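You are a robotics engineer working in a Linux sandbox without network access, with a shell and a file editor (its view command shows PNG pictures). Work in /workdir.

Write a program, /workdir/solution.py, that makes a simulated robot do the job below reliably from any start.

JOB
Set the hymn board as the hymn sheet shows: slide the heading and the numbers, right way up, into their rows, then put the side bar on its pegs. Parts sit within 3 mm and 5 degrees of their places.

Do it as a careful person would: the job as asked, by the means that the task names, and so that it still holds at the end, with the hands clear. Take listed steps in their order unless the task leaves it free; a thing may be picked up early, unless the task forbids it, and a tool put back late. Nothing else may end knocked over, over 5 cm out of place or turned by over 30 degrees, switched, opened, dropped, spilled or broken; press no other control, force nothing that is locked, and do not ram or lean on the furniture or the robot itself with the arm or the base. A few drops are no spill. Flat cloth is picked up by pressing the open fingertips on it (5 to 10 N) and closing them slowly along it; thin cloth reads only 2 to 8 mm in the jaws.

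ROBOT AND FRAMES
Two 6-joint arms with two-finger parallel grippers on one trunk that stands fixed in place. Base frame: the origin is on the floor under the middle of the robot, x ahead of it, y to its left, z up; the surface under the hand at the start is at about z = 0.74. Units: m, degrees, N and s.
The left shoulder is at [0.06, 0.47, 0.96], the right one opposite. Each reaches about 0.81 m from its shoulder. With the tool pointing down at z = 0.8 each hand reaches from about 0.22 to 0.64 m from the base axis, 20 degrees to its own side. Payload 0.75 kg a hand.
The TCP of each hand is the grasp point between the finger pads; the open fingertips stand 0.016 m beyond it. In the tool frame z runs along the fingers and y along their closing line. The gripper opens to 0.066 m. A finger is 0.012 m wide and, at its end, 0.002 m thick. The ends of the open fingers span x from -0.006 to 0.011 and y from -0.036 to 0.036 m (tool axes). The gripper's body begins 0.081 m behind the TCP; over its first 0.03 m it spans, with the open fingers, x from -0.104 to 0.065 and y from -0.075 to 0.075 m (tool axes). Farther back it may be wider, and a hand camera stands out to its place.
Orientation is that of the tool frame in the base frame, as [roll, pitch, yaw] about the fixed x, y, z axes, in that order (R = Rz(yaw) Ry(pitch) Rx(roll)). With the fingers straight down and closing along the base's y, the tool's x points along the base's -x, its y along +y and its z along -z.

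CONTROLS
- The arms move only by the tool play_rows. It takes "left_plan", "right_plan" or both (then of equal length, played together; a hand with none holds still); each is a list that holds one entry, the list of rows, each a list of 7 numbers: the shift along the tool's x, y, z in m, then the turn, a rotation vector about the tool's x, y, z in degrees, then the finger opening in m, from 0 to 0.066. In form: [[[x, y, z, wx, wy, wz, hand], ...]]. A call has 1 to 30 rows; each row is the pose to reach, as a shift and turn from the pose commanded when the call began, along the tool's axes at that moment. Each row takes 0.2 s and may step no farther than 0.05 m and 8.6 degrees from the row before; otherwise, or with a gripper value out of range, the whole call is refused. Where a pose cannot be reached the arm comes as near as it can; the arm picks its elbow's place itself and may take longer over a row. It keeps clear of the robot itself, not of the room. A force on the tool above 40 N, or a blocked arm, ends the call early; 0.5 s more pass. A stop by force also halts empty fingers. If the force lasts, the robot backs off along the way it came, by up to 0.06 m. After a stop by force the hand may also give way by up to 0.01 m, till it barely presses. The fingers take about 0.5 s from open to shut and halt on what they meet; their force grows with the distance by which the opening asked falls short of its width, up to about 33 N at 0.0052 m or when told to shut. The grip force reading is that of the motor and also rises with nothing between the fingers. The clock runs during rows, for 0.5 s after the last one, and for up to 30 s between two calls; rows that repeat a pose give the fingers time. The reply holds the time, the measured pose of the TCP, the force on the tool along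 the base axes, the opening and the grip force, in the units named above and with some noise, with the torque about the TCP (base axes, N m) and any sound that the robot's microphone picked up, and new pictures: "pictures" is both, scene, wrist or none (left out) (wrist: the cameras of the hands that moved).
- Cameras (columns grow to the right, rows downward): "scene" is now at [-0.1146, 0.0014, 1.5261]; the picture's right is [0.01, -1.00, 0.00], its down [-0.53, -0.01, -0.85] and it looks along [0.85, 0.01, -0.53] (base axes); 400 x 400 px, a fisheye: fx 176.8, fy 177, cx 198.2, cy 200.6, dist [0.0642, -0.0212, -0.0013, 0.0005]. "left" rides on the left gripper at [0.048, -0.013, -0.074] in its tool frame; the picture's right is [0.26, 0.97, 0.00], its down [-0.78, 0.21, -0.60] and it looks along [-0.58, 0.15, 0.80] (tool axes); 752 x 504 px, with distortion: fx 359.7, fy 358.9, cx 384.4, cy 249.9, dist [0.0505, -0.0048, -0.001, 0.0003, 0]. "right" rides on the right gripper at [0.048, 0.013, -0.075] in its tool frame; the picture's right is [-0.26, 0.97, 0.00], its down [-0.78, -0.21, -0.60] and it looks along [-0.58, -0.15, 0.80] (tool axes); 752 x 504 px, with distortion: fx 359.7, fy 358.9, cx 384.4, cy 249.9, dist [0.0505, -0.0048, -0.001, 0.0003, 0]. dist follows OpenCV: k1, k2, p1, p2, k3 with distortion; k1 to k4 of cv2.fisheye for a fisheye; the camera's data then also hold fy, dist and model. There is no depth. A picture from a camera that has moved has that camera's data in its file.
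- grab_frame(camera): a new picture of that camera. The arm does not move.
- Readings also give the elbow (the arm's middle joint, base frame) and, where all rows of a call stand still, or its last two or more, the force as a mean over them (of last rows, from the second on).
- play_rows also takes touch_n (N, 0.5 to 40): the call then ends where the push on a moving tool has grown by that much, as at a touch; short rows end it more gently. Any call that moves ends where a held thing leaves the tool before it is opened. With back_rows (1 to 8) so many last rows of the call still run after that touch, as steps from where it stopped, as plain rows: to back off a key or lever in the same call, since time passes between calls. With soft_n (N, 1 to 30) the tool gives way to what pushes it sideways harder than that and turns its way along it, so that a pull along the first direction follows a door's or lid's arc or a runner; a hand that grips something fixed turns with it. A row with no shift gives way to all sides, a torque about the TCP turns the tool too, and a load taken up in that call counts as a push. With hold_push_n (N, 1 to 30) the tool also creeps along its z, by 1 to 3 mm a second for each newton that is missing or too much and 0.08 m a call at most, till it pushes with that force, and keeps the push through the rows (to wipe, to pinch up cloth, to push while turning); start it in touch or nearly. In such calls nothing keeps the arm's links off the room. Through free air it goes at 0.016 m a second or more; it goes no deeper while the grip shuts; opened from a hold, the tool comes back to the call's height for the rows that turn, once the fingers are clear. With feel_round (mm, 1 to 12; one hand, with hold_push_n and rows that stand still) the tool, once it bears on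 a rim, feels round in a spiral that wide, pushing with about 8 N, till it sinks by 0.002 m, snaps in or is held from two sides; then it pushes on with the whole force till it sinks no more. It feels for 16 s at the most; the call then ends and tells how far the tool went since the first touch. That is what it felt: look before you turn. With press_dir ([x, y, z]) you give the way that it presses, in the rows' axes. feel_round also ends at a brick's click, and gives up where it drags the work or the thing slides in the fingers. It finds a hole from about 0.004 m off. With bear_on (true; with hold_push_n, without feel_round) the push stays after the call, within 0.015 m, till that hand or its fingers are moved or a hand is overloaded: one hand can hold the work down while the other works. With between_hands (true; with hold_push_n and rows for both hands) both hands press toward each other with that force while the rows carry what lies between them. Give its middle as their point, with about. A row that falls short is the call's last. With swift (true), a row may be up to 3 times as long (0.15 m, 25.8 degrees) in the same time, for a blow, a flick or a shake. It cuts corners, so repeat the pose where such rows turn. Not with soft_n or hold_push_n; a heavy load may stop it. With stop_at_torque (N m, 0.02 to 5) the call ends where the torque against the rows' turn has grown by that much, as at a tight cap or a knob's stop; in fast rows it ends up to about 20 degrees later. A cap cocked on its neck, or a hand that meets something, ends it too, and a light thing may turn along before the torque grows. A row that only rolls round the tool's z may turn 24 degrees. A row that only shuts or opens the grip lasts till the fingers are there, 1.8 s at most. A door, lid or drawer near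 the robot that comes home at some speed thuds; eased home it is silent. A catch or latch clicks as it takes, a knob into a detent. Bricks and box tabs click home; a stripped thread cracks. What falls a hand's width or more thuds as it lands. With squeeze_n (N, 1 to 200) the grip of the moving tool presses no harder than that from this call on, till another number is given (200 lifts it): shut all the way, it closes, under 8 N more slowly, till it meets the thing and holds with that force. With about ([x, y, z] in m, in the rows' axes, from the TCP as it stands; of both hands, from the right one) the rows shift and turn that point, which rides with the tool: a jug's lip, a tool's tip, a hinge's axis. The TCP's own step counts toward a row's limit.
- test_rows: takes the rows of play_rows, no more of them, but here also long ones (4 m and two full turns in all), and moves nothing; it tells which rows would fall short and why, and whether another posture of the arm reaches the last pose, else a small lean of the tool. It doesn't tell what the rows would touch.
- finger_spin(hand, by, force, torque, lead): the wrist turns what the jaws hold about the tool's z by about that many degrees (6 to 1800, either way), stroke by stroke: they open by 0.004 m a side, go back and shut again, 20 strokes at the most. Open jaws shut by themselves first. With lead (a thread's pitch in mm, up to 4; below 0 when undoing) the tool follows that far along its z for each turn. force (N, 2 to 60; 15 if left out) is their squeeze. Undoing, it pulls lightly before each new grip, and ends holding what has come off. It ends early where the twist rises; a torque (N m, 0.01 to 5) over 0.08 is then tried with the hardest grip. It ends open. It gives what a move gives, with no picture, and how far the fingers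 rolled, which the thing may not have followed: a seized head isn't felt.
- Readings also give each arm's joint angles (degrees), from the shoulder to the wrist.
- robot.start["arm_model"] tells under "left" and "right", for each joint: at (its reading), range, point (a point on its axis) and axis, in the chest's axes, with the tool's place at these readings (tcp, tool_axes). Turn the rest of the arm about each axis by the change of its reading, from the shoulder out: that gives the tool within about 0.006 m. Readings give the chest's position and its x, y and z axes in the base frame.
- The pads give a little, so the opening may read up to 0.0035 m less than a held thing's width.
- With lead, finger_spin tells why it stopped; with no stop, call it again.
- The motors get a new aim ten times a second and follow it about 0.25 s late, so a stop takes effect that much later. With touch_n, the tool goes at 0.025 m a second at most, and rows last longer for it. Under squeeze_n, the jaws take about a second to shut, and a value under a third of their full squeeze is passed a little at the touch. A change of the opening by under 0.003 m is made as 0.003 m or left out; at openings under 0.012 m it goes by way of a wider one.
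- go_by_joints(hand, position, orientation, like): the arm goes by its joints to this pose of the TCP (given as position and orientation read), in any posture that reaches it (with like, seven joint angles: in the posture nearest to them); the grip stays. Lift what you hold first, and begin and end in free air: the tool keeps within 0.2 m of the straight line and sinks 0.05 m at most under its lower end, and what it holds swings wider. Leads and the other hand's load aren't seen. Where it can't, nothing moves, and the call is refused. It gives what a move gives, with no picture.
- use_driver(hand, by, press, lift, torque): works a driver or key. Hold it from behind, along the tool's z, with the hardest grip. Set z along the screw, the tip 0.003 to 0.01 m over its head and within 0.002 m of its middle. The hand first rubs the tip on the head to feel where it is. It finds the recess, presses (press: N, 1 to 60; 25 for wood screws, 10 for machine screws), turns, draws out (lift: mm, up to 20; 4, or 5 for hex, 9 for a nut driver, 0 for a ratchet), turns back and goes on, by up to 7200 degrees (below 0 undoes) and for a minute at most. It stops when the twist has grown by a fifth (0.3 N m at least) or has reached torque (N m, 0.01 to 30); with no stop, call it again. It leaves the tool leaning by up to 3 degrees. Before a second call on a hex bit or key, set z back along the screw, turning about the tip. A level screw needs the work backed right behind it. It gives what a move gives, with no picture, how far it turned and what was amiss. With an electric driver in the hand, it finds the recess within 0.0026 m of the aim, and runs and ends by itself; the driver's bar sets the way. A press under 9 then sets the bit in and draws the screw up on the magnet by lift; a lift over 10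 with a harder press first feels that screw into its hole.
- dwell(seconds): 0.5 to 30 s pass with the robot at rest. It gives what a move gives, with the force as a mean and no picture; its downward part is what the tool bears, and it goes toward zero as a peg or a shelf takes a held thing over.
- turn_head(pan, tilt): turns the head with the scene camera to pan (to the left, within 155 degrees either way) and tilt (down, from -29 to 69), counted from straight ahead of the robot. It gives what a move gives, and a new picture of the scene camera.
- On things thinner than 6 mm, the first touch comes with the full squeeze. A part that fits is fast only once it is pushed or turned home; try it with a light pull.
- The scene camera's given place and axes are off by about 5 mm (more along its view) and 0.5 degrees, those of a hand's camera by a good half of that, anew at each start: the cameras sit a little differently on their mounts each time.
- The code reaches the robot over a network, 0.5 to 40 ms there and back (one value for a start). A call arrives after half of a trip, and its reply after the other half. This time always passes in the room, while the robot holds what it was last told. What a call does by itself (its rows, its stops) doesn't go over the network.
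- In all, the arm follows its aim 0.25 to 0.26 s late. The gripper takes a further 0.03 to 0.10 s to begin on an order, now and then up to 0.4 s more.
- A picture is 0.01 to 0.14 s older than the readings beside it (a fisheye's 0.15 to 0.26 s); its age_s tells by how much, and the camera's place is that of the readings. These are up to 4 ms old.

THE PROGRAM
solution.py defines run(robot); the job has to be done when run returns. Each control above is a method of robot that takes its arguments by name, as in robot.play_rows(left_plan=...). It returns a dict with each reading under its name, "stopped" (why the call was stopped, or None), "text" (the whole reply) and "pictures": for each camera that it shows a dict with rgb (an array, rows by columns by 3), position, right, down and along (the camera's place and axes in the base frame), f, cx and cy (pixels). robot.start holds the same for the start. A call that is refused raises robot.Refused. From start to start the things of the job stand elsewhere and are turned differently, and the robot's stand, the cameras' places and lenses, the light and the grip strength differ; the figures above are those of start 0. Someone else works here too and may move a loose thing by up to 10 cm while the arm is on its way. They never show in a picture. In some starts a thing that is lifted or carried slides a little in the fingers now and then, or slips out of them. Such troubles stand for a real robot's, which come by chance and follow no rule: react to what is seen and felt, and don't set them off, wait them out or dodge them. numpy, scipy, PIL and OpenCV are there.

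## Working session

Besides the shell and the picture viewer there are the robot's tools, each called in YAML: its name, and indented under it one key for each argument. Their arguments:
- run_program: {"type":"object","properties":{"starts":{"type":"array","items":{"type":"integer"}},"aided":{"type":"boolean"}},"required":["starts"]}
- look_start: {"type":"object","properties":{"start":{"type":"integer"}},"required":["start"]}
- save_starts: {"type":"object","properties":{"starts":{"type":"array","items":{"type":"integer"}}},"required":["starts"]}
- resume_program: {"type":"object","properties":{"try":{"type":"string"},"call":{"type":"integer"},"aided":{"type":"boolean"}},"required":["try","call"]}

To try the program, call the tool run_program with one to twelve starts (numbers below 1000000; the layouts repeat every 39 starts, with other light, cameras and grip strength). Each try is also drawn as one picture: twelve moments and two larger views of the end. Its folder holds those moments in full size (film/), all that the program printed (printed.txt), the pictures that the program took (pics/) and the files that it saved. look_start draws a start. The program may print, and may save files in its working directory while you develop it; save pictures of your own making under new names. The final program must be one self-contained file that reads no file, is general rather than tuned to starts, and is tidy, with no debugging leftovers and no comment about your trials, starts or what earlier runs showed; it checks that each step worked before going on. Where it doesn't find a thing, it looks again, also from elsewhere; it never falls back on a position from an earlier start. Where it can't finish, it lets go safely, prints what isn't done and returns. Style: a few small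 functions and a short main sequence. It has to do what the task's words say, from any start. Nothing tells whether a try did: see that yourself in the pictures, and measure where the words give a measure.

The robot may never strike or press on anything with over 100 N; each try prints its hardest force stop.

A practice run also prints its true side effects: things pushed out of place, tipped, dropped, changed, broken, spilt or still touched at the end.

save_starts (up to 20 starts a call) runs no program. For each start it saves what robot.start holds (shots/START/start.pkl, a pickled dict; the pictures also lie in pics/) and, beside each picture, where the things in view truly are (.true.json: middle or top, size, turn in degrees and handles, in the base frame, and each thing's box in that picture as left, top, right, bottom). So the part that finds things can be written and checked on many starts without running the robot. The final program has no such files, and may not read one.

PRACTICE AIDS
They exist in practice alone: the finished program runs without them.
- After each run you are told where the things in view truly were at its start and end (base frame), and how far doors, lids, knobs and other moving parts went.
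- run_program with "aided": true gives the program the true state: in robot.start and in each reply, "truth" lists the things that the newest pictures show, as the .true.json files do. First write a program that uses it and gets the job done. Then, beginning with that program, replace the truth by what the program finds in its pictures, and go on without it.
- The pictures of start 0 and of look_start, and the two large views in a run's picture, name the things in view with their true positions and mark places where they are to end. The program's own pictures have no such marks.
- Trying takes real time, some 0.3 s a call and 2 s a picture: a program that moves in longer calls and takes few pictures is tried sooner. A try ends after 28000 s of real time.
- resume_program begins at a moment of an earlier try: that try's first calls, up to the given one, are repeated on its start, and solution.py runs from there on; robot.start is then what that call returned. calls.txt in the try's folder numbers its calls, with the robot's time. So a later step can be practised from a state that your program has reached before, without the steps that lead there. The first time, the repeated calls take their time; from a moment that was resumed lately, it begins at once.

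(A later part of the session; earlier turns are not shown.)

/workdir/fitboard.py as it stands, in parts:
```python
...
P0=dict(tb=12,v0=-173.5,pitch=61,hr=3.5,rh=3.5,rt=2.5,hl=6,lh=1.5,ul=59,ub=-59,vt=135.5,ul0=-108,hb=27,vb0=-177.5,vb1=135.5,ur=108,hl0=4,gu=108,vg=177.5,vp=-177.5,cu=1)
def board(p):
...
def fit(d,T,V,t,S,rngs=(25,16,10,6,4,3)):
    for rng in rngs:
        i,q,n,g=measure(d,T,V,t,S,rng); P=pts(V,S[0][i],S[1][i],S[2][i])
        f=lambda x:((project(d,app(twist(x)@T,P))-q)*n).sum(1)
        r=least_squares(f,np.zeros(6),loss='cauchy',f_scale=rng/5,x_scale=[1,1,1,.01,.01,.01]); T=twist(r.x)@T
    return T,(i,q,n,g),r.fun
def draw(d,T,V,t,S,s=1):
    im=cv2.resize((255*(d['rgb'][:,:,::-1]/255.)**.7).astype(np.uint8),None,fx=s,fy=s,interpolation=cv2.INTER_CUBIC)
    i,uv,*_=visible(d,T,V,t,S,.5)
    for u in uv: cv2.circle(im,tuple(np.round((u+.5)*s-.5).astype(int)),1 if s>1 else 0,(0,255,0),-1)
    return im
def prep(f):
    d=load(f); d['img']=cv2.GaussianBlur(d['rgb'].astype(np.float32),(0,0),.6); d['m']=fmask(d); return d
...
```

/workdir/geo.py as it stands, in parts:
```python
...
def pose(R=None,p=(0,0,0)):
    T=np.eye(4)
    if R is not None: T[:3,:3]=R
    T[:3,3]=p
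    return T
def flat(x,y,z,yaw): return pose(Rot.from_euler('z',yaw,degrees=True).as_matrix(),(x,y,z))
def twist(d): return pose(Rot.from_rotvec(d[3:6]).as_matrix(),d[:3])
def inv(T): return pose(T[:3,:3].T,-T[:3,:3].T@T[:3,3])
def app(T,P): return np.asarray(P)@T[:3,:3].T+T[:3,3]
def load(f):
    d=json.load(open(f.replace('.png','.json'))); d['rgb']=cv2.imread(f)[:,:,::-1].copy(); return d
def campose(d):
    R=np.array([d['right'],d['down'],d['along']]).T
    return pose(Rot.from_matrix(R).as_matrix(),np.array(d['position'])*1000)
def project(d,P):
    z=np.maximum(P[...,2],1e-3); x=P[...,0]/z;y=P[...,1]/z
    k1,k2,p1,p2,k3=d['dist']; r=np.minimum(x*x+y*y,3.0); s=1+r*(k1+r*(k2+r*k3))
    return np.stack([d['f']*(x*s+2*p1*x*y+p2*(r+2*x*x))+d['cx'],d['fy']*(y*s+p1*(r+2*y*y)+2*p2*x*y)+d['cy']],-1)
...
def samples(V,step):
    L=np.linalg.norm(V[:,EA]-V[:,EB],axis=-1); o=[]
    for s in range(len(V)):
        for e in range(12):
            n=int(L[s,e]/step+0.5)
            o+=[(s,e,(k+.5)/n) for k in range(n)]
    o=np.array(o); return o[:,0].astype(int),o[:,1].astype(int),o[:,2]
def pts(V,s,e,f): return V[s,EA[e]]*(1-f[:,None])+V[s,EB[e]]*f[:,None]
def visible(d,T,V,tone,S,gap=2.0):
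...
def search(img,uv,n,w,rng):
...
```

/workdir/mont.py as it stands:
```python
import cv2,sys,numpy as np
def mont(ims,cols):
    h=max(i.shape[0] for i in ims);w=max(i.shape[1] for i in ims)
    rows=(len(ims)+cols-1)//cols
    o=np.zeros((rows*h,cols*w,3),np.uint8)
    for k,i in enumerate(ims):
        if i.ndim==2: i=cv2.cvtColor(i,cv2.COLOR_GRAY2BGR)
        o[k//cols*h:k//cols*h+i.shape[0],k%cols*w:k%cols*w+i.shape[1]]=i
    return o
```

```bash
cd /workdir; cat > ba2.py <<'E'
from fitboard import *
import scipy.sparse as sp
D=pickle.load(open('D.pkl','rb'))
B=flat(448,61,740,-98)
W=[x for x in D if x['l']['tag'] in('view','base') and x['k']!=31]
for f in ['004_right','006_right','008_right','011_right','013_right','015_right','018_right','024_right','036_left']:
    d=prep('runs/004_start0/pics/'+f+'.png'); V,t=board(P0); T,_,_=fit(d,inv(campose(d))@B,V,t,samples(V,3)); W.append(dict(d=d,T=T))
for x in W: x['d']['img']=cv2.GaussianBlur(x['d']['rgb'].astype(np.float32),(0,0),.6)
p=dict(P0); keys=[k for k in p if k not in('tb',)]
for it in range(5):
    V,t=board(p); S=samples(V,3); A=[];b=[]
    dV=[(board({**p,k:p[k]+.01})[0]-V)/.01 for k in keys]
    H=np.eye(len(keys))*.05;g=np.zeros(len(keys)); rr=[]
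    for x in W:
        d=x['d']; x['T'],(i,q,n,_),res=fit(d,x['T'],V,t,S,(4,2.5)); T=x['T']; s,e,f=S[0][i],S[1][i],S[2][i]; P=pts(V,s,e,f)
        F=lambda T,P:((project(d,app(T,P))-q)*n).sum(1)
        r=F(T,P); w=1/(1+(r/.6)**2); rr.append(r)
        Jp=np.stack([(F(twist(np.eye(6)[a]*1e-4)@T,P)-r)/1e-4 for a in range(6)],1)
        Js=np.stack([(F(T,P+.01*pts(v,s,e,f))-r)/.01 for v in dV],1)
        Js=Js-Jp@np.linalg.solve(Jp.T@(Jp*w[:,None]),Jp.T@(Js*w[:,None]))
        H+=Js.T@(Js*w[:,None]); g+=Js.T@(w*r)
    dx=-np.linalg.solve(H,g)
    for k,v in zip(keys,dx): p[k]+=np.clip(v,-1.5,1.5)
    print(np.median(np.abs(np.concatenate(rr))),{k:round(float(v),2) for k,v in p.items()})
print(dict(zip(keys,np.sqrt(np.diag(np.linalg.inv(H))).round(2).tolist())))
pickle.dump(p,open('pb.pkl','wb'))
E
time python3 ba2.py; cat > st.py <<'E'
from fitboard import *
D=pickle.load(open('D.pkl','rb')); p=pickle.load(open('pb.pkl','rb')); V,t=board(p); S=samples(V,3); B=flat(448,61,740,-98)
for x in D:
    l=x['l'];h=l['h']
    if l['tag'][:4] not in('step','base'): continue
    d=x['d'];d['img']=cv2.GaussianBlur(d['rgb'].astype(np.float32),(0,0),.6)
    T,_,_=fit(d,x['T'],V,t,S,(4,2.5,2.5))
    G=pose(Rot.from_euler('xyz',l['g'][h+'_orientation'],degrees=True).as_matrix(),np.array(l['g'][h+'_position'])*1000) if h+'_position' in l['g'] else None
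    X=inv(x['C'])@pose(Rot.from_euler('xyz',l['r'][h+'_orientation'],degrees=True).as_matrix(),np.array(l['r'][h+'_position'])*1000)
    true=(B@inv(T)@X)[:3,3]; rd=np.array(l['r'][h+'_position'])*1000; c=l['cmd'][0]*1000
    if l['tag']=='base': c0=c;t0=true-rd
    print(h[0],l['tag'],'cmd',(c-c0).round(1),'read',(rd-c0).round(1),'true-read',(true-rd-t0).round(1),l['r'][h+'_contact_force'],l['r']['time'])
E
python3 st.py
```

```text
0.24990355587134633 {'tb': 12.0, 'v0': -173.53, 'pitch': 60.97, 'hr': 3.66, 'rh': 3.5, 'rt': 2.79, 'hl': 6.21, 'lh': 2.27, 'ul': 58.54, 'ub': -58.93, 'vt': 135.8, 'ul0': -108.17, 'hb': 26.59, 'vb0': -177.43, 'vb1': 135.62, 'ur': 108.04, 'hl0': 3.92, 'gu': 106.94, 'vg': 176.97, 'vp': -177.44, 'cu': 0.59}
0.24129618940674602 {'tb': 12.0, 'v0': -173.6, 'pitch': 60.99, 'hr': 3.89, 'rh': 3.13, 'rt': 3.24, 'hl': 6.54, 'lh': 2.97, 'ul': 58.09, 'ub': -58.86, 'vt': 136.03, 'ul0': -108.32, 'hb': 26.27, 'vb0': -177.5, 'vb1': 135.81, 'ur': 108.01, 'hl0': 3.93, 'gu': 105.7, 'vg': 176.65, 'vp': -177.44, 'cu': 0.26}
0.20528262151308233 {'tb': 12.0, 'v0': -173.9, 'pitch': 61.09, 'hr': 4.01, 'rh': 2.91, 'rt': 3.49, 'hl': 6.78, 'lh': 3.17, 'ul': 57.84, 'ub': -58.93, 'vt': 136.52, 'ul0': -108.52, 'hb': 26.12, 'vb0': -177.75, 'vb1': 136.03, 'ur': 107.95, 'hl0': 3.97, 'gu': 104.34, 'vg': 176.65, 'vp': -177.63, 'cu': 0.06}
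0.1728745302568434 {'tb': 12.0, 'v0': -174.08, 'pitch': 61.14, 'hr': 4.03, 'rh': 2.78, 'rt': 3.63, 'hl': 6.89, 'lh': 3.25, 'ul': 57.72, 'ub': -58.96, 'vt': 136.8, 'ul0': -108.59, 'hb': 26.07, 'vb0': -177.9, 'vb1': 136.13, 'ur': 107.9, 'hl0': 4.0, 'gu': 103.66, 'vg': 176.67, 'vp': -177.73, 'cu': -0.05}
0.16426627658067705 {'tb': 12.0, 'v0': -174.16, 'pitch': 61.14, 'hr': 4.01, 'rh': 2.69, 'rt': 3.74, 'hl': 6.95, 'lh': 3.32, 'ul': 57.67, 'ub': -58.96, 'vt': 137.01, 'ul0': -108.6, 'hb': 26.06, 'vb0': -177.97, 'vb1': 136.1, 'ur': 107.9, 'hl0': 4.03, 'gu': 103.07, 'vg': 176.61, 'vp': -177.75, 'cu': -0.06}
{'v0': 1.84, 'pitch': 0.03, 'hr': 0.01, 'rh': 0.03, 'rt': 0.02, 'hl': 0.01, 'lh': 0.04, 'ul': 0.04, 'ub': 0.08, 'vt': 2.22, 'ul0': 0.1, 'hb': 0.06, 'vb0': 1.84, 'vb1': 1.85, 'ur': 0.09, 'hl0': 0.03, 'gu': 3.9, 'vg': 1.85, 'vp': 1.84, 'cu': 0.11}
r base cmd [0. 0. 0.] read [-5.  -5.1 -8.5] true-read [0. 0. 0.] [-3.9, -8.1, 1.3] 58.5
r step0+1 cmd [1. 0. 0.] read [-3.4 -3.4 -8.3] true-read [0.2 0.5 0.4] [0.0, 0.9, 1.2] 59.2
r step0+1 cmd [2. 0. 0.] read [-2.8 -3.7 -8.2] true-read [0.1 0.4 0.2] [-2.7, -3.6, 1.3] 60.0
r step0+1 cmd [3. 0. 0.] read [-2.7 -3.8 -8.2] true-read [0.1 0.4 0.2] [-4.5, -8.2, 1.7] 60.7
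r step0+1 cmd [4. 0. 0.] read [-1.2 -4.1 -8.8] true-read [0.3 0.3 0.3] [-5.3, -9.7, 1.1] 61.4
r step0-1 cmd [3. 0. 0.] read [-1.2 -4.1 -8.8] true-read [0.3 0.4 0.3] [-3.5, -5.2, 0.1] 62.1
r step0-1 cmd [2. 0. 0.] read [-1.2 -4.1 -8.8] true-read [0.3 0.3 0.3] [-3.0, -5.2, 0.6] 62.9
r step0-1 cmd [1. 0. 0.] read [-1.2 -4.1 -8.8] true-read [0.3 0.4 0.3] [-0.9, -3.7, 0.3] 63.6
r step0-1 cmd [0. 0. 0.] read [-1.2 -4.1 -8.8] true-read [0.3 0.4 0.3] [0.1, -0.7, 1.3] 64.3
r step1+1 cmd [0. 1. 0.] read [-1.4 -3.9 -8.8] true-read [0.3 0.4 0.3] [-1.4, -4.1, 0.6] 65.1
r step1+1 cmd [0. 2. 0.] read [-1.3 -3.5 -7.7] true-read [0.2 0.6 0.1] [-4.6, -9.1, 0.3] 65.8
r step1+1 cmd [0. 3. 0.] read [-2.1 -3.1 -7.8] true-read [0.3 0.6 0.3] [-3.7, -9.0, 0.8] 66.5
r step1+1 cmd [0. 4. 0.] read [-1.7 -1.5 -8.2] true-read [0.2 0.6 0.1] [-4.3, -9.4, 0.6] 67.2
r step1-1 cmd [0. 3. 0.] read [-1.7 -1.5 -8.2] true-read [0.2 0.6 0.1] [-1.3, -1.4, 0.5] 68.0
r step1-1 cmd [0. 2. 0.] read [-1.5 -1.1 -8.1] true-read [0.2 0.5 0.1] [1.1, 2.4, 1.3] 68.7
r step1-1 cmd [0. 1. 0.] read [-1.7 -1.6 -8.8] true-read [0.2 0.6 0.3] [1.6, 5.1, 0.6] 69.4
r step1-1 cmd [0. 0. 0.] read [-2.1 -1.9 -9.5] true-read [0.5 0.5 0.4] [2.9, 4.7, 0.5] 70.2
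r step2+1 cmd [0. 0. 1.] read [-2.1 -1.9 -9.5] true-read [0.5 0.5 0.3] [2.4, 5.2, 0.0] 70.9
r step2+1 cmd [0. 0. 2.] read [-2.1 -1.9 -9.5] true-read [0.4 0.5 0.4] [3.4, 5.1, 0.3] 71.6
r step2+1 cmd [0. 0. 3.] read [-2.1 -1.9 -9.5] true-read [0.5 0.5 0.4] [1.5, 5.3, 0.3] 72.3
r step2+1 cmd [0. 0. 4.] read [-2.2 -2.1 -9.6] true-read [0.4 0.5 0.2] [2.1, 4.0, -1.0] 73.1
r step2-1 cmd [0. 0. 3.] read [-2.2 -2.1 -9.6] true-read [0.5 0.5 0.4] [2.1, 4.6, -1.1] 73.8
r step2-1 cmd [0. 0. 2.] read [-2.2 -2.2 -9.6] true-read [0.5 0.5 0.4] [2.1, 3.3, -0.6] 74.5
r step2-1 cmd [0. 0. 1.] read [-2.2 -2.2 -9.6] true-read [0.5 0.6 0.3] [0.9, 1.0, -0.5] 75.3
r step2-1 cmd [0. 0. 0.] read [-2.2 -2.2 -9.6] true-read [0.5 0.5 0.4] [1.0, 1.2, 0.0] 76.0
l base cmd [0. 0. 0.] read [-3.6  6.8 -7. ] true-read [0. 0. 0.] [-4.2, 6.2, 2.1] 151.0
l step0+1 cmd [1. 0. 0.] read [-2.4  5.9 -6.9] true-read [ 0.2  0.1 -0.2] [-4.0, 6.7, 1.0] 151.7
l step0+1 cmd [2. 0. 0.] read [-2.3  5.1 -7.4] true-read [ 0.1 -0.  -0.4] [-3.4, 7.4, 2.4] 152.5
l step0+1 cmd [3. 0. 0.] read [-1.5  4.2 -7.3] true-read [ 0.  -0.1 -0.1] [-4.9, 7.2, 0.4] 153.2
l step0+1 cmd [4. 0. 0.] read [-0.3  5.1 -7.5] true-read [ 0.2 -0.  -0.3] [-3.0, 7.3, 2.0] 153.9
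l step0-1 cmd [3. 0. 0.] read [-0.3  5.1 -7.5] true-read [ 0.2 -0.1 -0.3] [-3.6, 4.9, 1.7] 154.7
l step0-1 cmd [2. 0. 0.] read [-0.3  5.1 -7.5] true-read [ 0.2 -0.  -0.3] [-2.9, 3.5, 1.8] 155.4
l step0-1 cmd [1. 0. 0.] read [-0.3  5.2 -7.5] true-read [ 0.2 -0.1 -0.3] [-0.8, 2.5, 1.1] 156.1
l step0-1 cmd [0. 0. 0.] read [-0.6  4.9 -7.5] true-read [ 0.1 -0.1 -0.3] [-1.8, 3.7, 1.8] 156.8
l step1+1 cmd [0. 1. 0.] read [-0.6  4.8 -7.5] true-read [ 0.2 -0.1 -0.3] [-0.4, 1.5, 1.5] 157.6
l step1+1 cmd [0. 2. 0.] read [-0.5  4.6 -7.6] true-read [ 0.4 -0.2 -0.2] [1.5, -2.8, 2.9] 158.3
l step1+1 cmd [0. 3. 0.] read [-1.5  6.3 -9.6] true-read [ 0.3 -0.  -0.2] [2.7, -4.3, 1.0] 159.0
l step1+1 cmd [0. 4. 0.] read [ -1.7   6.9 -10.6] true-read [ 0.2 -0.3 -0.2] [2.9, -5.4, 0.3] 159.7
l step1-1 cmd [0. 3. 0.] read [ -1.7   6.9 -10.6] true-read [ 0.3 -0.2 -0.2] [1.0, -4.5, -0.5] 160.5
l step1-1 cmd [0. 2. 0.] read [ -1.7   6.9 -10.6] true-read [ 0.2 -0.3 -0.2] [1.0, -0.3, -0.7] 161.2
l step1-1 cmd [0. 1. 0.] read [ -1.8   6.9 -10.6] true-read [ 0.3 -0.2 -0.2] [-1.3, 4.0, -0.7] 161.9
l step1-1 cmd [0. 0. 0.] read [ -1.7   6.9 -10.6] true-read [ 0.2 -0.2 -0.2] [-1.7, 3.3, -0.7] 162.7
l step2+1 cmd [0. 0. 1.] read [ -1.9   7.4 -10.4] true-read [ 0.3 -0.2 -0.1] [-2.6, 5.0, -0.9] 163.4
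l step2+1 cmd [0. 0. 2.] read [-1.6  6.7 -9. ] true-read [ 0.4 -0.1 -0.2] [-2.4, 4.7, -1.2] 164.1
l step2+1 cmd [0. 0. 3.] read [-1.7  7.1 -9. ] true-read [ 0.2 -0.2 -0.2] [-2.5, 4.7, -0.8] 164.8
l step2+1 cmd [0. 0. 4.] read [-1.7  7.1 -9. ] true-read [ 0.2 -0.2 -0.2] [-2.4, 3.5, -1.7] 165.6
l step2-1 cmd [0. 0. 3.] read [-1.7  7.1 -9. ] true-read [ 0.2 -0.2 -0.2] [-1.9, 4.6, -1.1] 166.3
l step2-1 cmd [0. 0. 2.] read [-1.7  7.1 -9. ] true-read [ 0.1 -0.2 -0.2] [-1.2, 1.8, -0.3] 167.0
l step2-1 cmd [0. 0. 1.] read [-1.8  7.  -9. ] true-read [ 0.1 -0.2 -0.3] [-3.3, 6.1, -0.8] 167.8
l step2-1 cmd [0. 0. 0.] read [-1.9  7.  -9. ] true-read [ 0.1 -0.2 -0.2] [-2.8, 5.2, 0.9] 168.5
real	0m21.967s
user	0m21.776s
sys	0m0.339s
```

```bash
cd /workdir; cat > kin.py <<'E'
from geo import *
def rot(a,t):
    c,s=np.cos(np.radians(t)),np.sin(np.radians(t)); i,j=(a+1)%3,(a+2)%3; T=np.eye(4); T[i,i]=T[j,j]=c;T[i,j]=-s;T[j,i]=s; return T
def frames(h,q,L=(60,300,300,200)):
    sg=1 if h=='left' else -1
    T=[pose(None,(60,470*sg,960))@rot(2,-sg*q[0])]
    T.append(T[-1]@rot(1,q[1])); T.append(T[-1]@pose(None,(L[0],0,L[1]))@rot(1,q[2]-90))
    T.append(T[-1]@rot(0,-sg*q[3])); T.append(T[-1]@pose(None,(L[2],0,0))@rot(1,q[4])); T.append(T[-1]@rot(0,-sg*q[5]))
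    T.append(T[-1]@pose(None,(L[3],0,0))@rot(1,90))
    return T
def fk(h,q,L=(60,300,300,200)): return frames(h,q,L)[-1]
def diff(A,B): return np.r_[A[:3,3]-B[:3,3],Rot.from_matrix(A[:3,:3]@B[:3,:3].T).as_rotvec(degrees=True)]
def rd(r,h): return pose(Rot.from_euler('xyz',r[h+'_orientation'],degrees=True).as_matrix(),np.array(r[h+'_position'])*1000)
def jq(r,h): return np.delete(r[h+'_joint angles'],2)
def jac(h,q):
    T=fk(h,q); return np.stack([diff(fk(h,q+np.eye(6)[a]*1e-3),T)/1e-3 for a in range(6)],1)
def ik(h,T,q):
    q=np.array(q,float)
    for _ in range(8): q+=np.linalg.solve(jac(h,q),diff(T,fk(h,q)))
    return q
E
python3 -c "
from kin import *
import pickle
np.set_printoptions(suppress=True,linewidth=200)
log=pickle.load(open('runs/005_start0/log.pkl','rb'))
for h in ('left','right'):
    E=np.array([diff(rd(l['r'],h),fk(h,jq(l['r'],h))) for l in log if l['h']==h])
    print(E.mean(0).round(2),E.std(0).round(2))
    E=np.array([(inv(fk(h,jq(l['r'],h)))@rd(l['r'],h))[:3,3] for l in log if l['h']==h]); print(E.mean(0).round(2),E.std(0).round(2))
    X=np.array([inv(rd(l['g'],h) if h+'_position' in l['g'] else rd(l['r'],h))@campose(l['pic']) for l in log if l['h']==h and l['pic']]); print(X.mean(0).round(4),X.std(0)[:3,3])
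print(log[3]['g'])
for l in log[::3]:
    h=l['h']
    if l['tag']=='view':
        q=ik(h,rd(l['r'],h),jq(l['r'],h)); qc=ik(h,pose(l['cmd'][1],l['cmd'][0]*1000),q)
        print(h,q.round(0),(q-qc).round(2))
"

```

```text
[-0.13  0.32  0.48 -0.01 -0.02  0.05] [0.3  0.25 0.26 0.05 0.06 0.04]
[-0.12  0.21 -0.49] [0.33 0.34 0.23]
[[  0.257   -0.7755  -0.5767  47.9059]
 [  0.9664   0.2062   0.1535 -13.3823]
 [ -0.0001  -0.5968   0.8024 -73.9586]
 [  0.       0.       0.       1.    ]] [0.15397079 0.14574152 0.13654477]
[-0.17 -0.25  0.55  0.03 -0.02 -0.05] [0.28 0.22 0.29 0.05 0.06 0.04]
[-0.01 -0.13 -0.6 ] [0.26 0.32 0.28]
[[ -0.255   -0.776   -0.5769  47.8514]
 [  0.9669  -0.2046  -0.1522  12.4082]
 [  0.0001  -0.5966   0.8025 -74.5376]
 [  0.       0.       0.       1.    ]] [0.16839009 0.12806766 0.14794882]
{'stopped': None, 'text': 'taken', 'taken': ''}
right [ 66.  33.  84. -11.  57.  56.] [0.16 0.38 0.8  0.27 0.41 0.01]
right [ 70.  47.  65. -13.  57.  44.] [ 0.18  2.45 -0.43  0.06  0.63  0.52]
right [61. 41. 63.  2. 81. 30.] [ 0.06  0.34  1.01 -0.22 -0.29 -0.38]
right [51. 45. 53. -1. 88. -4.] [ 0.17  0.22  1.18 -0.24 -0.52  0.22]
right [56. 53. 47. -2. 76. 23.] [-0.38  0.4   1.1   0.13 -0.24 -0.33]
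right [  65.   52.   50.   -8.   52. -162.] [0.03 0.19 1.44 0.31 0.03 0.06]
right [ 57.  43.  68. -28.  67. -93.] [-0.    2.1   0.16  0.3  -0.41 -0.09]
right [  58.   56.   48.  -15.   70. -119.] [-0.03  2.52 -0.27  0.51  0.37 -0.66]
right [  53.   52.   46.   -1.   77. -167.] [-0.16  0.71  0.48  0.05  0.06  0.31]
right [ 44.  59.  43.   9.  59. 156.] [ 0.17  0.63  0.61 -0.28  0.39 -0.37]
left [61. 41. 71. -2. 67. 45.] [-0.18  0.44  0.7  -0.04  0.11 -0.15]
left [ 70.  27.  90. -21.  57.  70.] [-0.11  1.97 -0.15  0.24  0.3  -0.2 ]
left [ 50.  39.  75. -11.  60.  62.] [-0.12  0.37  0.86  0.34 -0.14 -0.23]
left [ 66.  34.  89. -10.  44.  29.] [ 0.24  2.1  -0.14 -0.2   0.49  0.32]
left [  46.   28.   90.   -2.   60. -150.] [-0.04  1.2  -0.23 -0.26 -0.18 -0.26]
left [ 48.  34.  92.  10.  31. 161.] [ 0.2   1.99 -0.08 -0.13  0.31  0.02]
left [  50.   38.   70.  -12.   63. -128.] [ 0.05  0.09  1.45 -0.21 -0.62  0.44]
left [  59.   52.   54.  -22.   67. -108.] [-0.08  0.46  0.81  0.21 -0.2  -0.59]
```

```bash
cd /workdir; cat > cal.py <<'E'
from fitboard import *
from kin import *
import os
np.set_printoptions(suppress=True,linewidth=200)
B=flat(448,61,740,-98)
if not os.path.exists('D2.pkl'):
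    D=pickle.load(open('D.pkl','rb')); p=pickle.load(open('pb.pkl','rb')); V,t=board(p); S=samples(V,3); o=[]
    for x in D:
        if x['l']['tag'] not in('view','base'): continue
        d=x['d'];d['img']=cv2.GaussianBlur(d['rgb'].astype(np.float32),(0,0),.6)
        T,(i,q,n,g),res=fit(d,x['T'],V,t,S,(4,2.5,2.5)); l=x['l']; h=l['h']
        qq=ik(h,rd(l['r'],h),jq(l['r'],h)); qc=ik(h,pose(l['cmd'][1],l['cmd'][0]*1000),qq)
        o.append(dict(k=x['k'],h=h,T=T,P=pts(V,S[0][i],S[1][i],S[2][i]),uv=q,n=n,q=qq,qc=qc,d={k:v for k,v in d.items() if k not in('img','rgb','m')},X=inv(rd(l['r'],h))@campose(d)))
    pickle.dump(o,open('D2.pkl','wb'))
D=pickle.load(open('D2.pkl','rb'))
def grav(h,q):
    F=frames(h,q); cs=[(1,app(F[1],[20,0,180]),.8),(2,app(F[2],[130,0,0]),.4),(3,app(F[3],[260,0,0]),.35),(4,app(F[4],[40,0,0]),.1),(5,app(F[6],[-10,0,-90]),.7)]
    sg=1 if h=='left' else -1; ax=[(2,-sg),(1,1),(1,1),(0,-sg),(1,1),(0,-sg)]
    return np.array([sum(np.cross((c-F[j][:3,3])/1000,[0,0,-9.81*m])@F[j][:3,ax[j][0]]*ax[j][1] for k,c,m in cs if k>=j) for j in range(6)])
for h in('right','left'):
    W=[x for x in D if x['h']==h and x['k']!=31]
    for x in W: x['g']=grav(h,x['q'])
    def model(z,x):
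        q=x['q']+z[:6]+z[18:24]*x['g']+z[24:30]*np.tanh((x['qc']-x['q']+np.array([0,1.2,.5,0,0,0]))/.15)+z[34:40]*np.tanh(x['g']/.05)
        return twist(z[12:18]*[1,1,1,.0175,.0175,.0175])@fk(h,q,np.array([60,300,300,200])+z[30:34])@W[0]['X']@twist(z[6:12]*[1,1,1,.0175,.0175,.0175])
    for name,sig in (('off',[3]*6+[3]*3+[.3]*3+[.5]*3+[.1]*3+[1e-4]*6+[1e-4]*6+[1e-3]*4+[1e-4]*6),('sag',[3]*6+[3]*3+[.3]*3+[.5]*3+[.1]*3+[1]*6+[1e-4]*6+[1e-3]*4+[1e-4]*6),('all',[3]*6+[3]*3+[.3]*3+[.5]*3+[.1]*3+[1]*6+[.5]*6+[1]*4+[.5]*6)):
        sig=np.array(sig)
        def f(z):
            return np.concatenate([((project(x['d'],app(inv(model(z*sig,x))@B,x['P'][::6]))-x['uv'][::6])*x['n'][::6]).sum(1) for x in W]+[z*3])
        r=least_squares(f,np.zeros(40),loss='soft_l1',f_scale=2); z=r.x*sig
        print(h,name,np.median(np.abs(r.fun)).round(2),'q',z[:6].round(2),'he',z[6:12].round(2),'base',z[12:18].round(2),'\n   sag',z[18:24].round(2),'bl',z[24:30].round(2),'L',z[30:34].round(1),'gb',z[34:].round(2))
        E=np.array([diff(B@inv(x['T'])@inv(x['X']),model(z,x)@inv(x['X'])) for x in W]); print('   med err',np.median(np.abs(E),0).round(2),'90%',np.percentile(np.abs(E),90,axis=0).round(2))
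E
time python3 cal.py
```

```text
right off 0.35 q [-0.   -0.27  0.42  1.42 -1.54  0.44] he [ 0.66 -0.24 -4.81 -0.41  0.08  0.05] base [-0.24 -0.07 -0.11  0.02 -0.03 -0.47] 
   sag [ 0. -0. -0.  0.  0. -0.] bl [ 0.  0. -0. -0.  0.  0.] L [ 0.  0.  0. -0.] gb [-0.  0. -0.  0.  0.  0.]
   med err [0.13 0.33 0.14 0.07 0.06 0.03] 90% [0.35 0.85 0.36 0.21 0.2  0.12]
right sag 0.32 q [ 0.04 -0.48  1.15  1.38 -1.42  0.44] he [ 0.69 -0.54 -4.23 -0.4   0.08  0.05] base [-0.23 -0.09  0.02  0.03 -0.03 -0.5 ] 
   sag [-0.    0.03 -0.24  0.28  0.35  0.04] bl [ 0.  0. -0. -0.  0.  0.] L [ 0.  0.  0. -0.] gb [0. 0. 0. 0. 0. 0.]
   med err [0.14 0.3  0.21 0.09 0.07 0.02] 90% [0.41 0.88 0.41 0.21 0.22 0.13]
right all 0.28 q [-0.06 -0.73  1.34  1.41 -1.4   0.43] he [ 0.63 -0.64 -3.84 -0.38  0.09  0.06] base [-0.24 -0.06  0.01  0.06 -0.09 -0.4 ] 
   sag [-0.    0.05 -0.26  0.05  0.39  0.02] bl [-0.    0.02  0.01 -0.03  0.02 -0.01] L [-0.   0.   1.  -0.1] gb [-0.   -0.02  0.03  0.02  0.02  0.12]
   med err [0.14 0.3  0.16 0.07 0.05 0.03] 90% [0.43 0.86 0.46 0.17 0.25 0.12]
left off 0.31 q [ 0.98 -0.37  0.12  0.08 -1.23 -1.44] he [-1.13 -1.65 -9.16  0.07 -0.11 -0.05] base [-0.27 -0.04  0.06 -0.    0.25  1.02] 
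   sag [ 0. -0. -0.  0. -0.  0.] bl [-0.  0. -0. -0.  0.  0.] L [ 0.  0.  0. -0.] gb [ 0. -0.  0.  0. -0. -0.]
   med err [0.22 0.42 0.23 0.1  0.09 0.06] 90% [0.67 1.16 0.99 0.3  0.41 0.1 ]
left sag 0.3 q [ 0.98 -0.36  0.19  0.06 -1.2  -1.43] he [-1.13 -1.7  -9.12  0.06 -0.11 -0.05] base [-0.27 -0.06  0.12 -0.    0.25  1.01] 
   sag [ 0.    0.   -0.03  0.12 -0.05 -0.01] bl [-0.  0. -0. -0.  0. -0.] L [0. 0. 0. 0.] gb [-0.  0.  0.  0. -0. -0.]
   med err [0.22 0.33 0.23 0.1  0.09 0.05] 90% [0.64 1.13 0.99 0.32 0.41 0.1 ]
left all 0.29 q [ 0.97  0.13 -0.09  0.07 -1.14 -1.44] he [-1.09 -1.7  -9.17  0.05 -0.12 -0.05] base [-0.28 -0.08  0.11 -0.06  0.21  1.  ] 
   sag [-0.   -0.03  0.    0.07  0.03 -0.  ] bl [-0.    0.02  0.01 -0.    0.01 -0.  ] L [ 0.1  1.1 -0.1 -0.1] gb [-0.    0.   -0.   -0.01 -0.02 -0.01]
   med err [0.21 0.26 0.27 0.09 0.06 0.06] 90% [0.66 1.06 1.01 0.34 0.39 0.1 ]
real	0m21.922s
user	0m30.914s
sys	0m0.356s
```

```bash
cd /workdir; python3 -c "
from fitboard import *
log=pickle.load(open('runs/005_start0/log.pkl','rb'))
g=lambda i:(255*(i[:,:,::-1]/255.)**0.6).astype(np.uint8)
F=[l for l in log if l['tag']=='fing']
print([(l['h'],l['r'][l['h']+'_grip_width']) for l in F])
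ims=[cv2.resize(g(F[i]['pic']['rgb']),None,fx=.8,fy=.8,interpolation=cv2.INTER_AREA) for i in (2,4,8,10)]+[cv2.resize(g(log[i]['pic']['rgb']),None,fx=.8,fy=.8,interpolation=cv2.INTER_AREA) for i in (18,83)]
cv2.imwrite('v/a.png',mont(ims,2))
ims=[g(l['pic']['rgb']) for l in log if l['tag']=='bar']
print(len(ims))
cv2.imwrite('v/b.png',mont(ims[1:],2))
"
```

```text
[('right', 0.066), ('right', 0.052), ('right', 0.038), ('right', 0.02), ('right', 0.0), ('right', 0.0659), ('left', 0.066), ('left', 0.052), ('left', 0.038), ('left', 0.02), ('left', 0.0), ('left', 0.066)]
5
```

View /workdir/v/a.png

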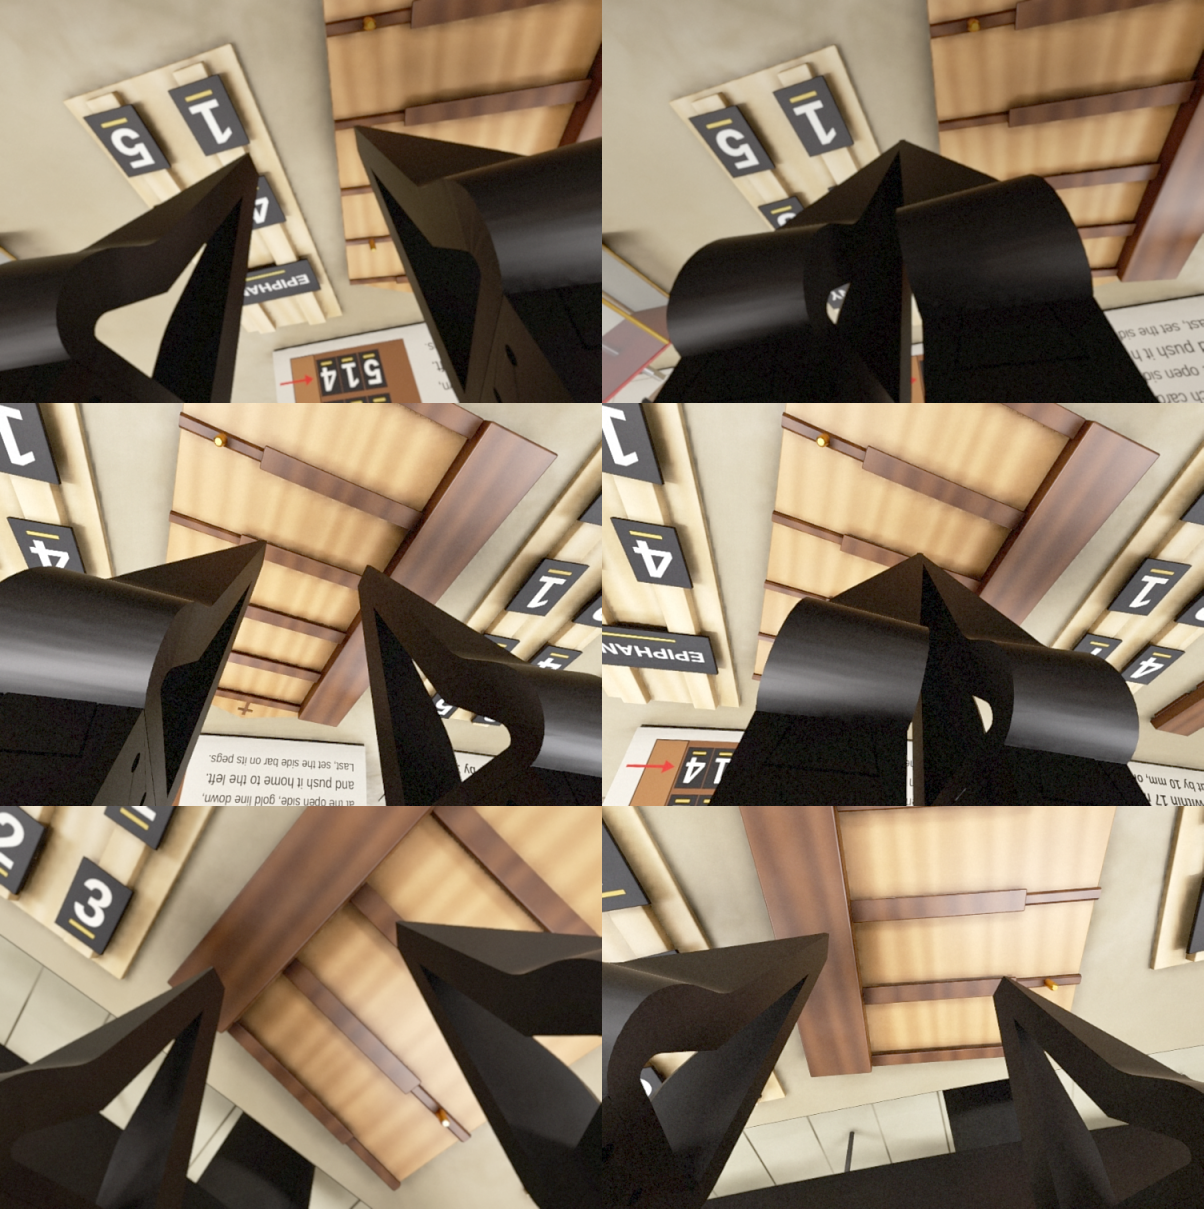

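View /workdir/v/b.png

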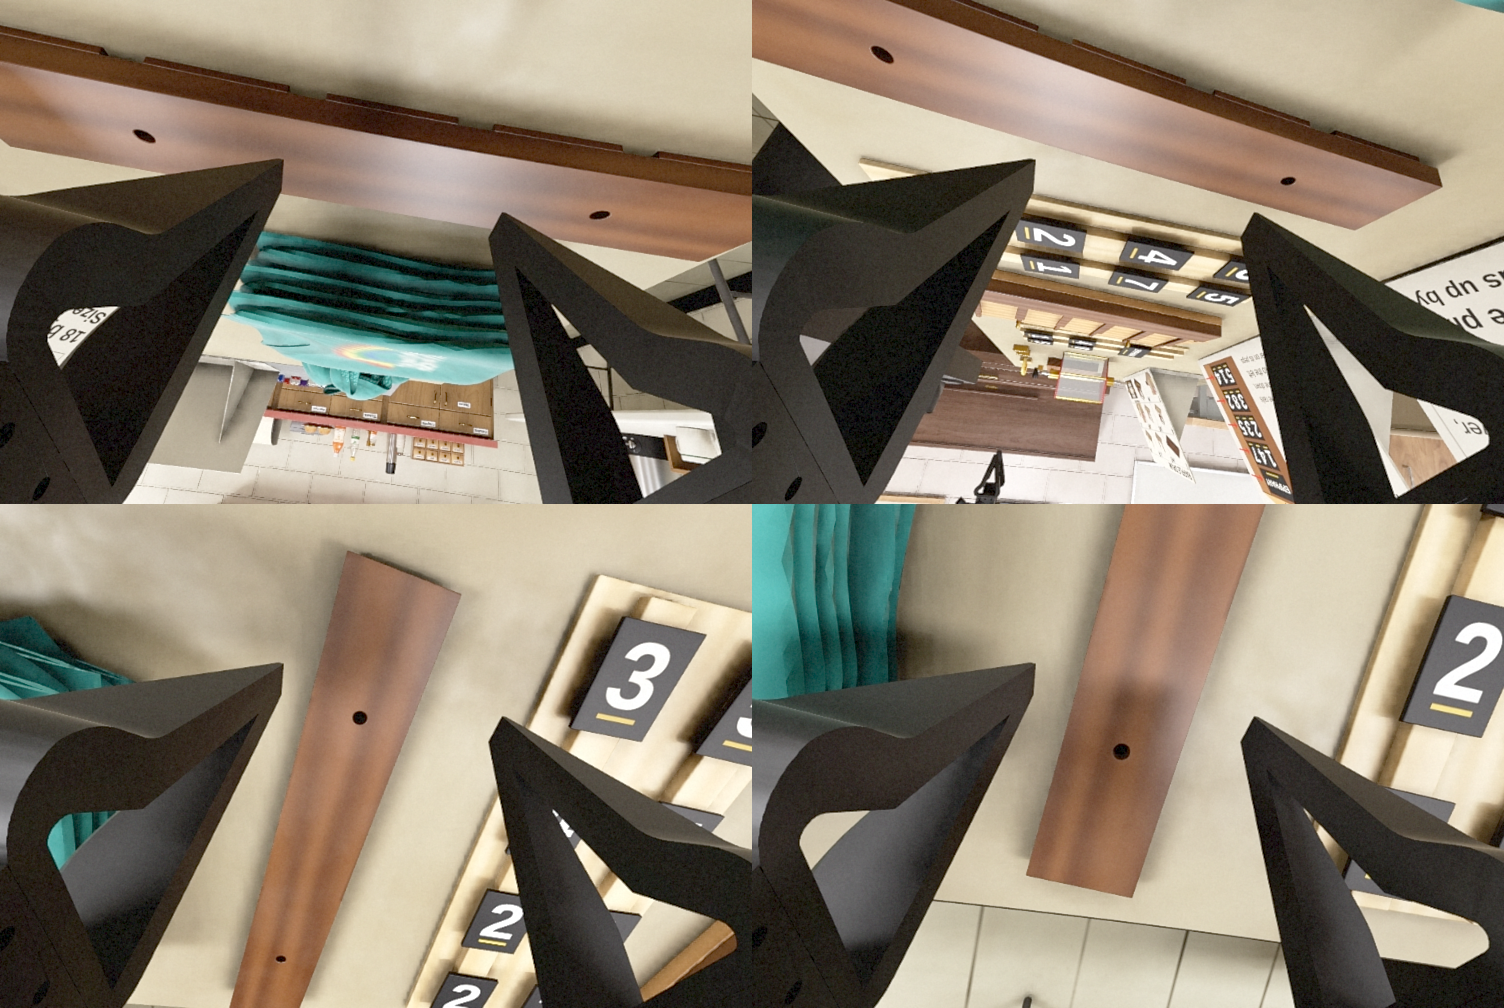

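```bash
cd /workdir; cat > fitfing.py <<'E'
from fitboard import *
from kin import *
np.set_printoptions(suppress=True,linewidth=200)
PF=dict(zt=16,xa=-4,xb=4,y0=0,y1=2,xa2=-12,xb2=15,y02=0,yo=20,xao=0,xbo=0)
def fingers(p,g):
    V=np.array([[[[ (p['xa'],p['xb'])[i] if k else (p['xa2'],p['xb2'])[i], g/2+((p['y0'],p['y1'])[j] if k else (p['y02'],p['yo'])[j]), p['zt']-30*(1-k)] for k in (0,1)] for j in (0,1)] for i in (0,1)],float).reshape(8,3)
    return np.array([V,V*[1,-1,1]]),np.array([3,3])
def fmeas(d,T,V,t,S,rng):
    i,uv,n,ti,to=visible(d,T,V,t,S); k=pts(V,S[0][i],S[1][i],S[2][i])[:,2]>-13.5; i,uv,n=i[k],uv[k],n[k]
    off,g,lo=search(d['img'],uv,n,np.ones((len(i),3))/3**.5,rng); ok=g>12
    return i[ok],(uv+off[:,None]*n)[ok],n[ok],g[ok]
def ffit(d,T,V,t,S,rngs=(25,12,6,3),T0=None,sig=(3,3,6,.006,.006,.006)):
    T0=T if T0 is None else T0; x=np.zeros(6); sig=np.array(sig)
    for rng in rngs:
        i,q,n,g=fmeas(d,twist(x)@T0,V,t,S,rng); P=pts(V,S[0][i],S[1][i],S[2][i])
        f=lambda x:np.r_[((project(d,app(twist(x)@T0,P))-q)*n).sum(1),x/sig*.5]
        r=least_squares(f,x,loss='cauchy',f_scale=rng/4,x_scale=sig); x=r.x
    return x,(i,q,n,g),r.fun[:-6]
if __name__=='__main__':
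    log=pickle.load(open('runs/005_start0/log.pkl','rb'))
    W=[]
    for l in log:
        h=l['h']
        if l['tag']=='fing' and l['r'][h+'_grip_width']>.03: W.append(dict(d=l['pic'],g=l['r'][h+'_grip_width']*1000,h=h,grp=h,X=inv(rd(l['r'],h))@campose(l['pic'])))
    for s in range(1,40):
        st=pickle.load(open(f'shots/{s}/start.pkl','rb'))
        for h in('left','right'): W.append(dict(d=st['pictures'][h],g=66,h=h,grp=(s,h),X=inv(rd(st,h))@campose(st['pictures'][h])))
    for x in W: x['d']['img']=cv2.GaussianBlur(x['d']['rgb'].astype(np.float32),(0,0),.6); x['x']=np.zeros(6)
    p=dict(PF); keys=['zt','xa','xb','y0','y1','xa2','xb2','y02','yo']; sig=np.array((3,3,6,.006,.006,.006))
    for it in range(6):
        H=np.eye(len(keys))*.02;g=np.zeros(len(keys)); rr=[]
        for x in W:
            d=x['d']; V,t=fingers(p,x['g']); S=samples(V,.8); dV=[(fingers({**p,k:p[k]+.01},x['g'])[0]-V)/.01 for k in keys]
            T0=inv(x['X']); x['x'],(i,q,n,_),res=ffit(d,T0,V,t,S); s,e,f=S[0][i],S[1][i],S[2][i]; P=pts(V,s,e,f)
            F=lambda z,P:np.r_[((project(d,app(twist(z)@T0,P))-q)*n).sum(1),z/sig*2]
            r=F(x['x'],P); w=1/(1+(r/(8/(it+1)**1.3))**2); w[-6:]=1; rr.append(r[:-6])
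            Jp=np.stack([(F(x['x']+np.eye(6)[a]*1e-4,P)-r)/1e-4 for a in range(6)],1)
            Js=np.stack([(F(x['x'],P+.01*pts(v,s,e,f))-r)/.01 for v in dV],1)
            Js=Js-Jp@np.linalg.solve(Jp.T@(Jp*w[:,None]),Jp.T@(Js*w[:,None]))
            H+=Js.T@(Js*w[:,None]); g+=Js.T@(w*r)
        dx=-np.linalg.solve(H,g)
        for k,v in zip(keys,dx): p[k]+=np.clip(v,-3,3)
        print(np.median(np.abs(np.concatenate(rr))).round(2),{k:round(float(v),2) for k,v in p.items()})
    for x in W[:8]: print(x['h'],x['g'],(x['x']*[1,1,1,57.3,57.3,57.3]).round(2))
    for h in('left','right'):
        A=np.array([x['x'] for x in W[8:] if x['h']==h])*[1,1,1,57.3,57.3,57.3]; print(h,A.mean(0).round(2),A.std(0).round(2))
        A=np.array([x['X'][:3,3] for x in W[8:] if x['h']==h]); print(A.mean(0),A.std(0))
    pickle.dump(p,open('pf.pkl','wb'))
    ims=[]
    for x in (W[2],W[4]):
        V,t=fingers(p,x['g']); ims.append(draw(x['d'],twist(x['x'])@inv(x['X']),V,t,samples(V,.8),3)[350:950,650:1750])
    cv2.imwrite('v/a.png',mont(ims,1))
E
time python3 fitfing.py
```

```text
0.11 {'zt': 13.54, 'xa': -1.0, 'xb': 7.0, 'y0': -1.01, 'y1': 0.33, 'xa2': -9.0, 'xb2': 17.45, 'y02': -3.0, 'yo': 17.0, 'xao': 0.0, 'xbo': 0.0}
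0.11 {'zt': 10.84, 'xa': 2.0, 'xb': 10.0, 'y0': -2.21, 'y1': -1.1, 'xa2': -6.0, 'xb2': 19.84, 'y02': -6.0, 'yo': 14.0, 'xao': 0.0, 'xbo': 0.0}
0.13 {'zt': 10.79, 'xa': 2.02, 'xb': 10.77, 'y0': -1.99, 'y1': -0.59, 'xa2': -3.0, 'xb2': 20.01, 'y02': -8.66, 'yo': 11.0, 'xao': 0.0, 'xbo': 0.0}
0.1 {'zt': 10.35, 'xa': 1.69, 'xb': 10.96, 'y0': -1.79, 'y1': -0.09, 'xa2': 0.0, 'xb2': 19.7, 'y02': -8.9, 'yo': 8.0, 'xao': 0.0, 'xbo': 0.0}
0.1 {'zt': 10.89, 'xa': 1.05, 'xb': 10.39, 'y0': -1.87, 'y1': -0.02, 'xa2': 3.0, 'xb2': 17.97, 'y02': -8.87, 'yo': 7.94, 'xao': 0.0, 'xbo': 0.0}
0.15 {'zt': 10.51, 'xa': 1.38, 'xb': 10.59, 'y0': -2.21, 'y1': -0.52, 'xa2': 5.21, 'xb2': 17.0, 'y02': -9.07, 'yo': 10.94, 'xao': 0.0, 'xbo': 0.0}
right 66.0 [ 1.98  0.1   2.77  0.09 -1.19 -0.65]
right 52.0 [ 4.96 -0.73  0.86 -0.31 -2.57 -0.34]
right 38.0 [ 3.46  1.43 -9.3  -0.73 -1.69 -0.07]
right 65.9 [ 1.96  0.06  2.8   0.04 -1.24 -0.61]
left 66.0 [-4.45  0.16  8.51 -0.74  2.69  0.24]
left 52.0 [-1.26  1.81  1.07 -0.86  0.88  0.28]
left 38.0 [ 0.73 -0.08  3.78 -1.34  0.05  1.56]
left 66.0 [-4.54  0.02  8.23 -0.82  2.69  0.22]
left [-0.92 -0.14 -0.63 -0.12 -0.    0.36] [2.15 1.37 3.07 0.47 1.4  0.39]
[ 48.40155434 -13.48453933 -74.64987758] [0.15092182 0.17541253 0.17465956]
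right [ 0.47 -0.41 -0.96 -0.09 -0.07 -0.39] [2.33 1.77 3.36 0.89 1.73 0.63]
[ 47.79043776  12.40280671 -74.38147726] [0.53832032 0.18077369 0.66650419]
real	0m23.190s
user	0m22.811s
sys	0m0.519s
```

View /workdir/v/a.png

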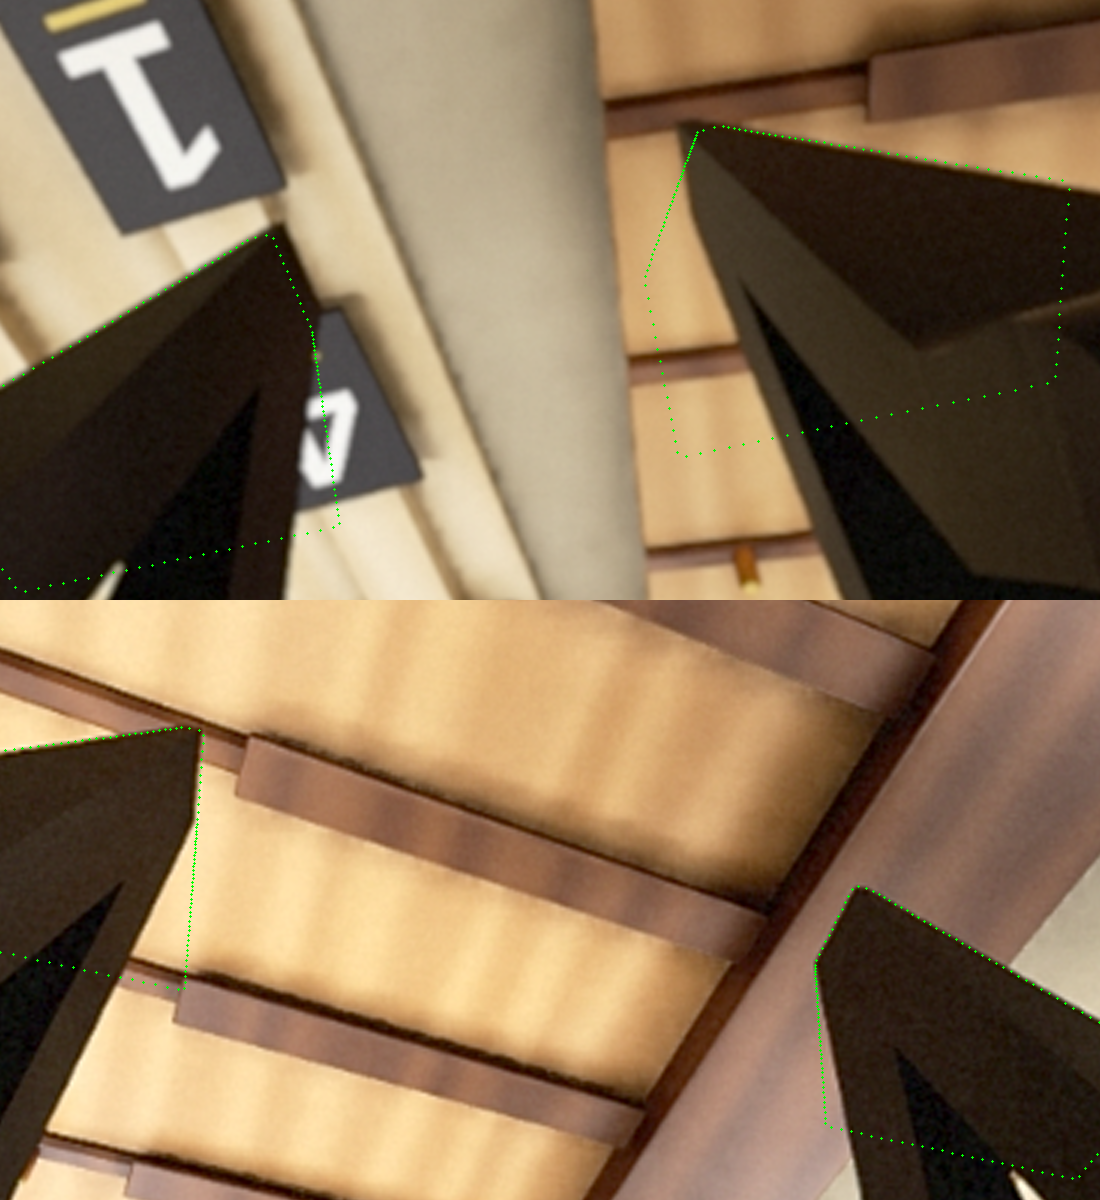

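```bash
cd /workdir; cat > f2.py <<'E'
from fitboard import *
from kin import *
log=pickle.load(open('runs/005_start0/log.pkl','rb'))
he={'right':[0.66,-0.24,-4.81,-0.41,0.08,0.05],'left':[-1.13,-1.65,-9.16,0.07,-0.11,-0.05]}
ims=[]
for l in log:
    h=l['h']; g=l['r'][h+'_grip_width']*1000
    if l['tag']=='fing' and g in(52,66):
        X=inv(rd(l['r'],h))@campose(l['pic'])@twist(np.array(he[h])*[1,1,1,.01745,.01745,.01745])
        for sy in(-1,1):
            xs,zs=np.meshgrid(np.arange(-35,20,1/6),np.arange(-30,25,1/6))
            uv=project(l['pic'],app(inv(X),np.stack([xs,xs*0+sy*g/2,zs],-1))).astype(np.float32)
            im=cv2.remap((255*(l['pic']['rgb'][:,:,::-1]/255.)**.5).astype(np.uint8),uv[...,0],uv[...,1],cv2.INTER_CUBIC)
            im[::60]=(0,255,0); im[:,30::60]=(0,255,0); im[180]=(0,0,255); im[:,210]=(0,0,255)
            ims.append(im)
cv2.imwrite('v/a.png',mont(ims[:8],4))
E
python3 f2.py
```

```text
(no output)
```

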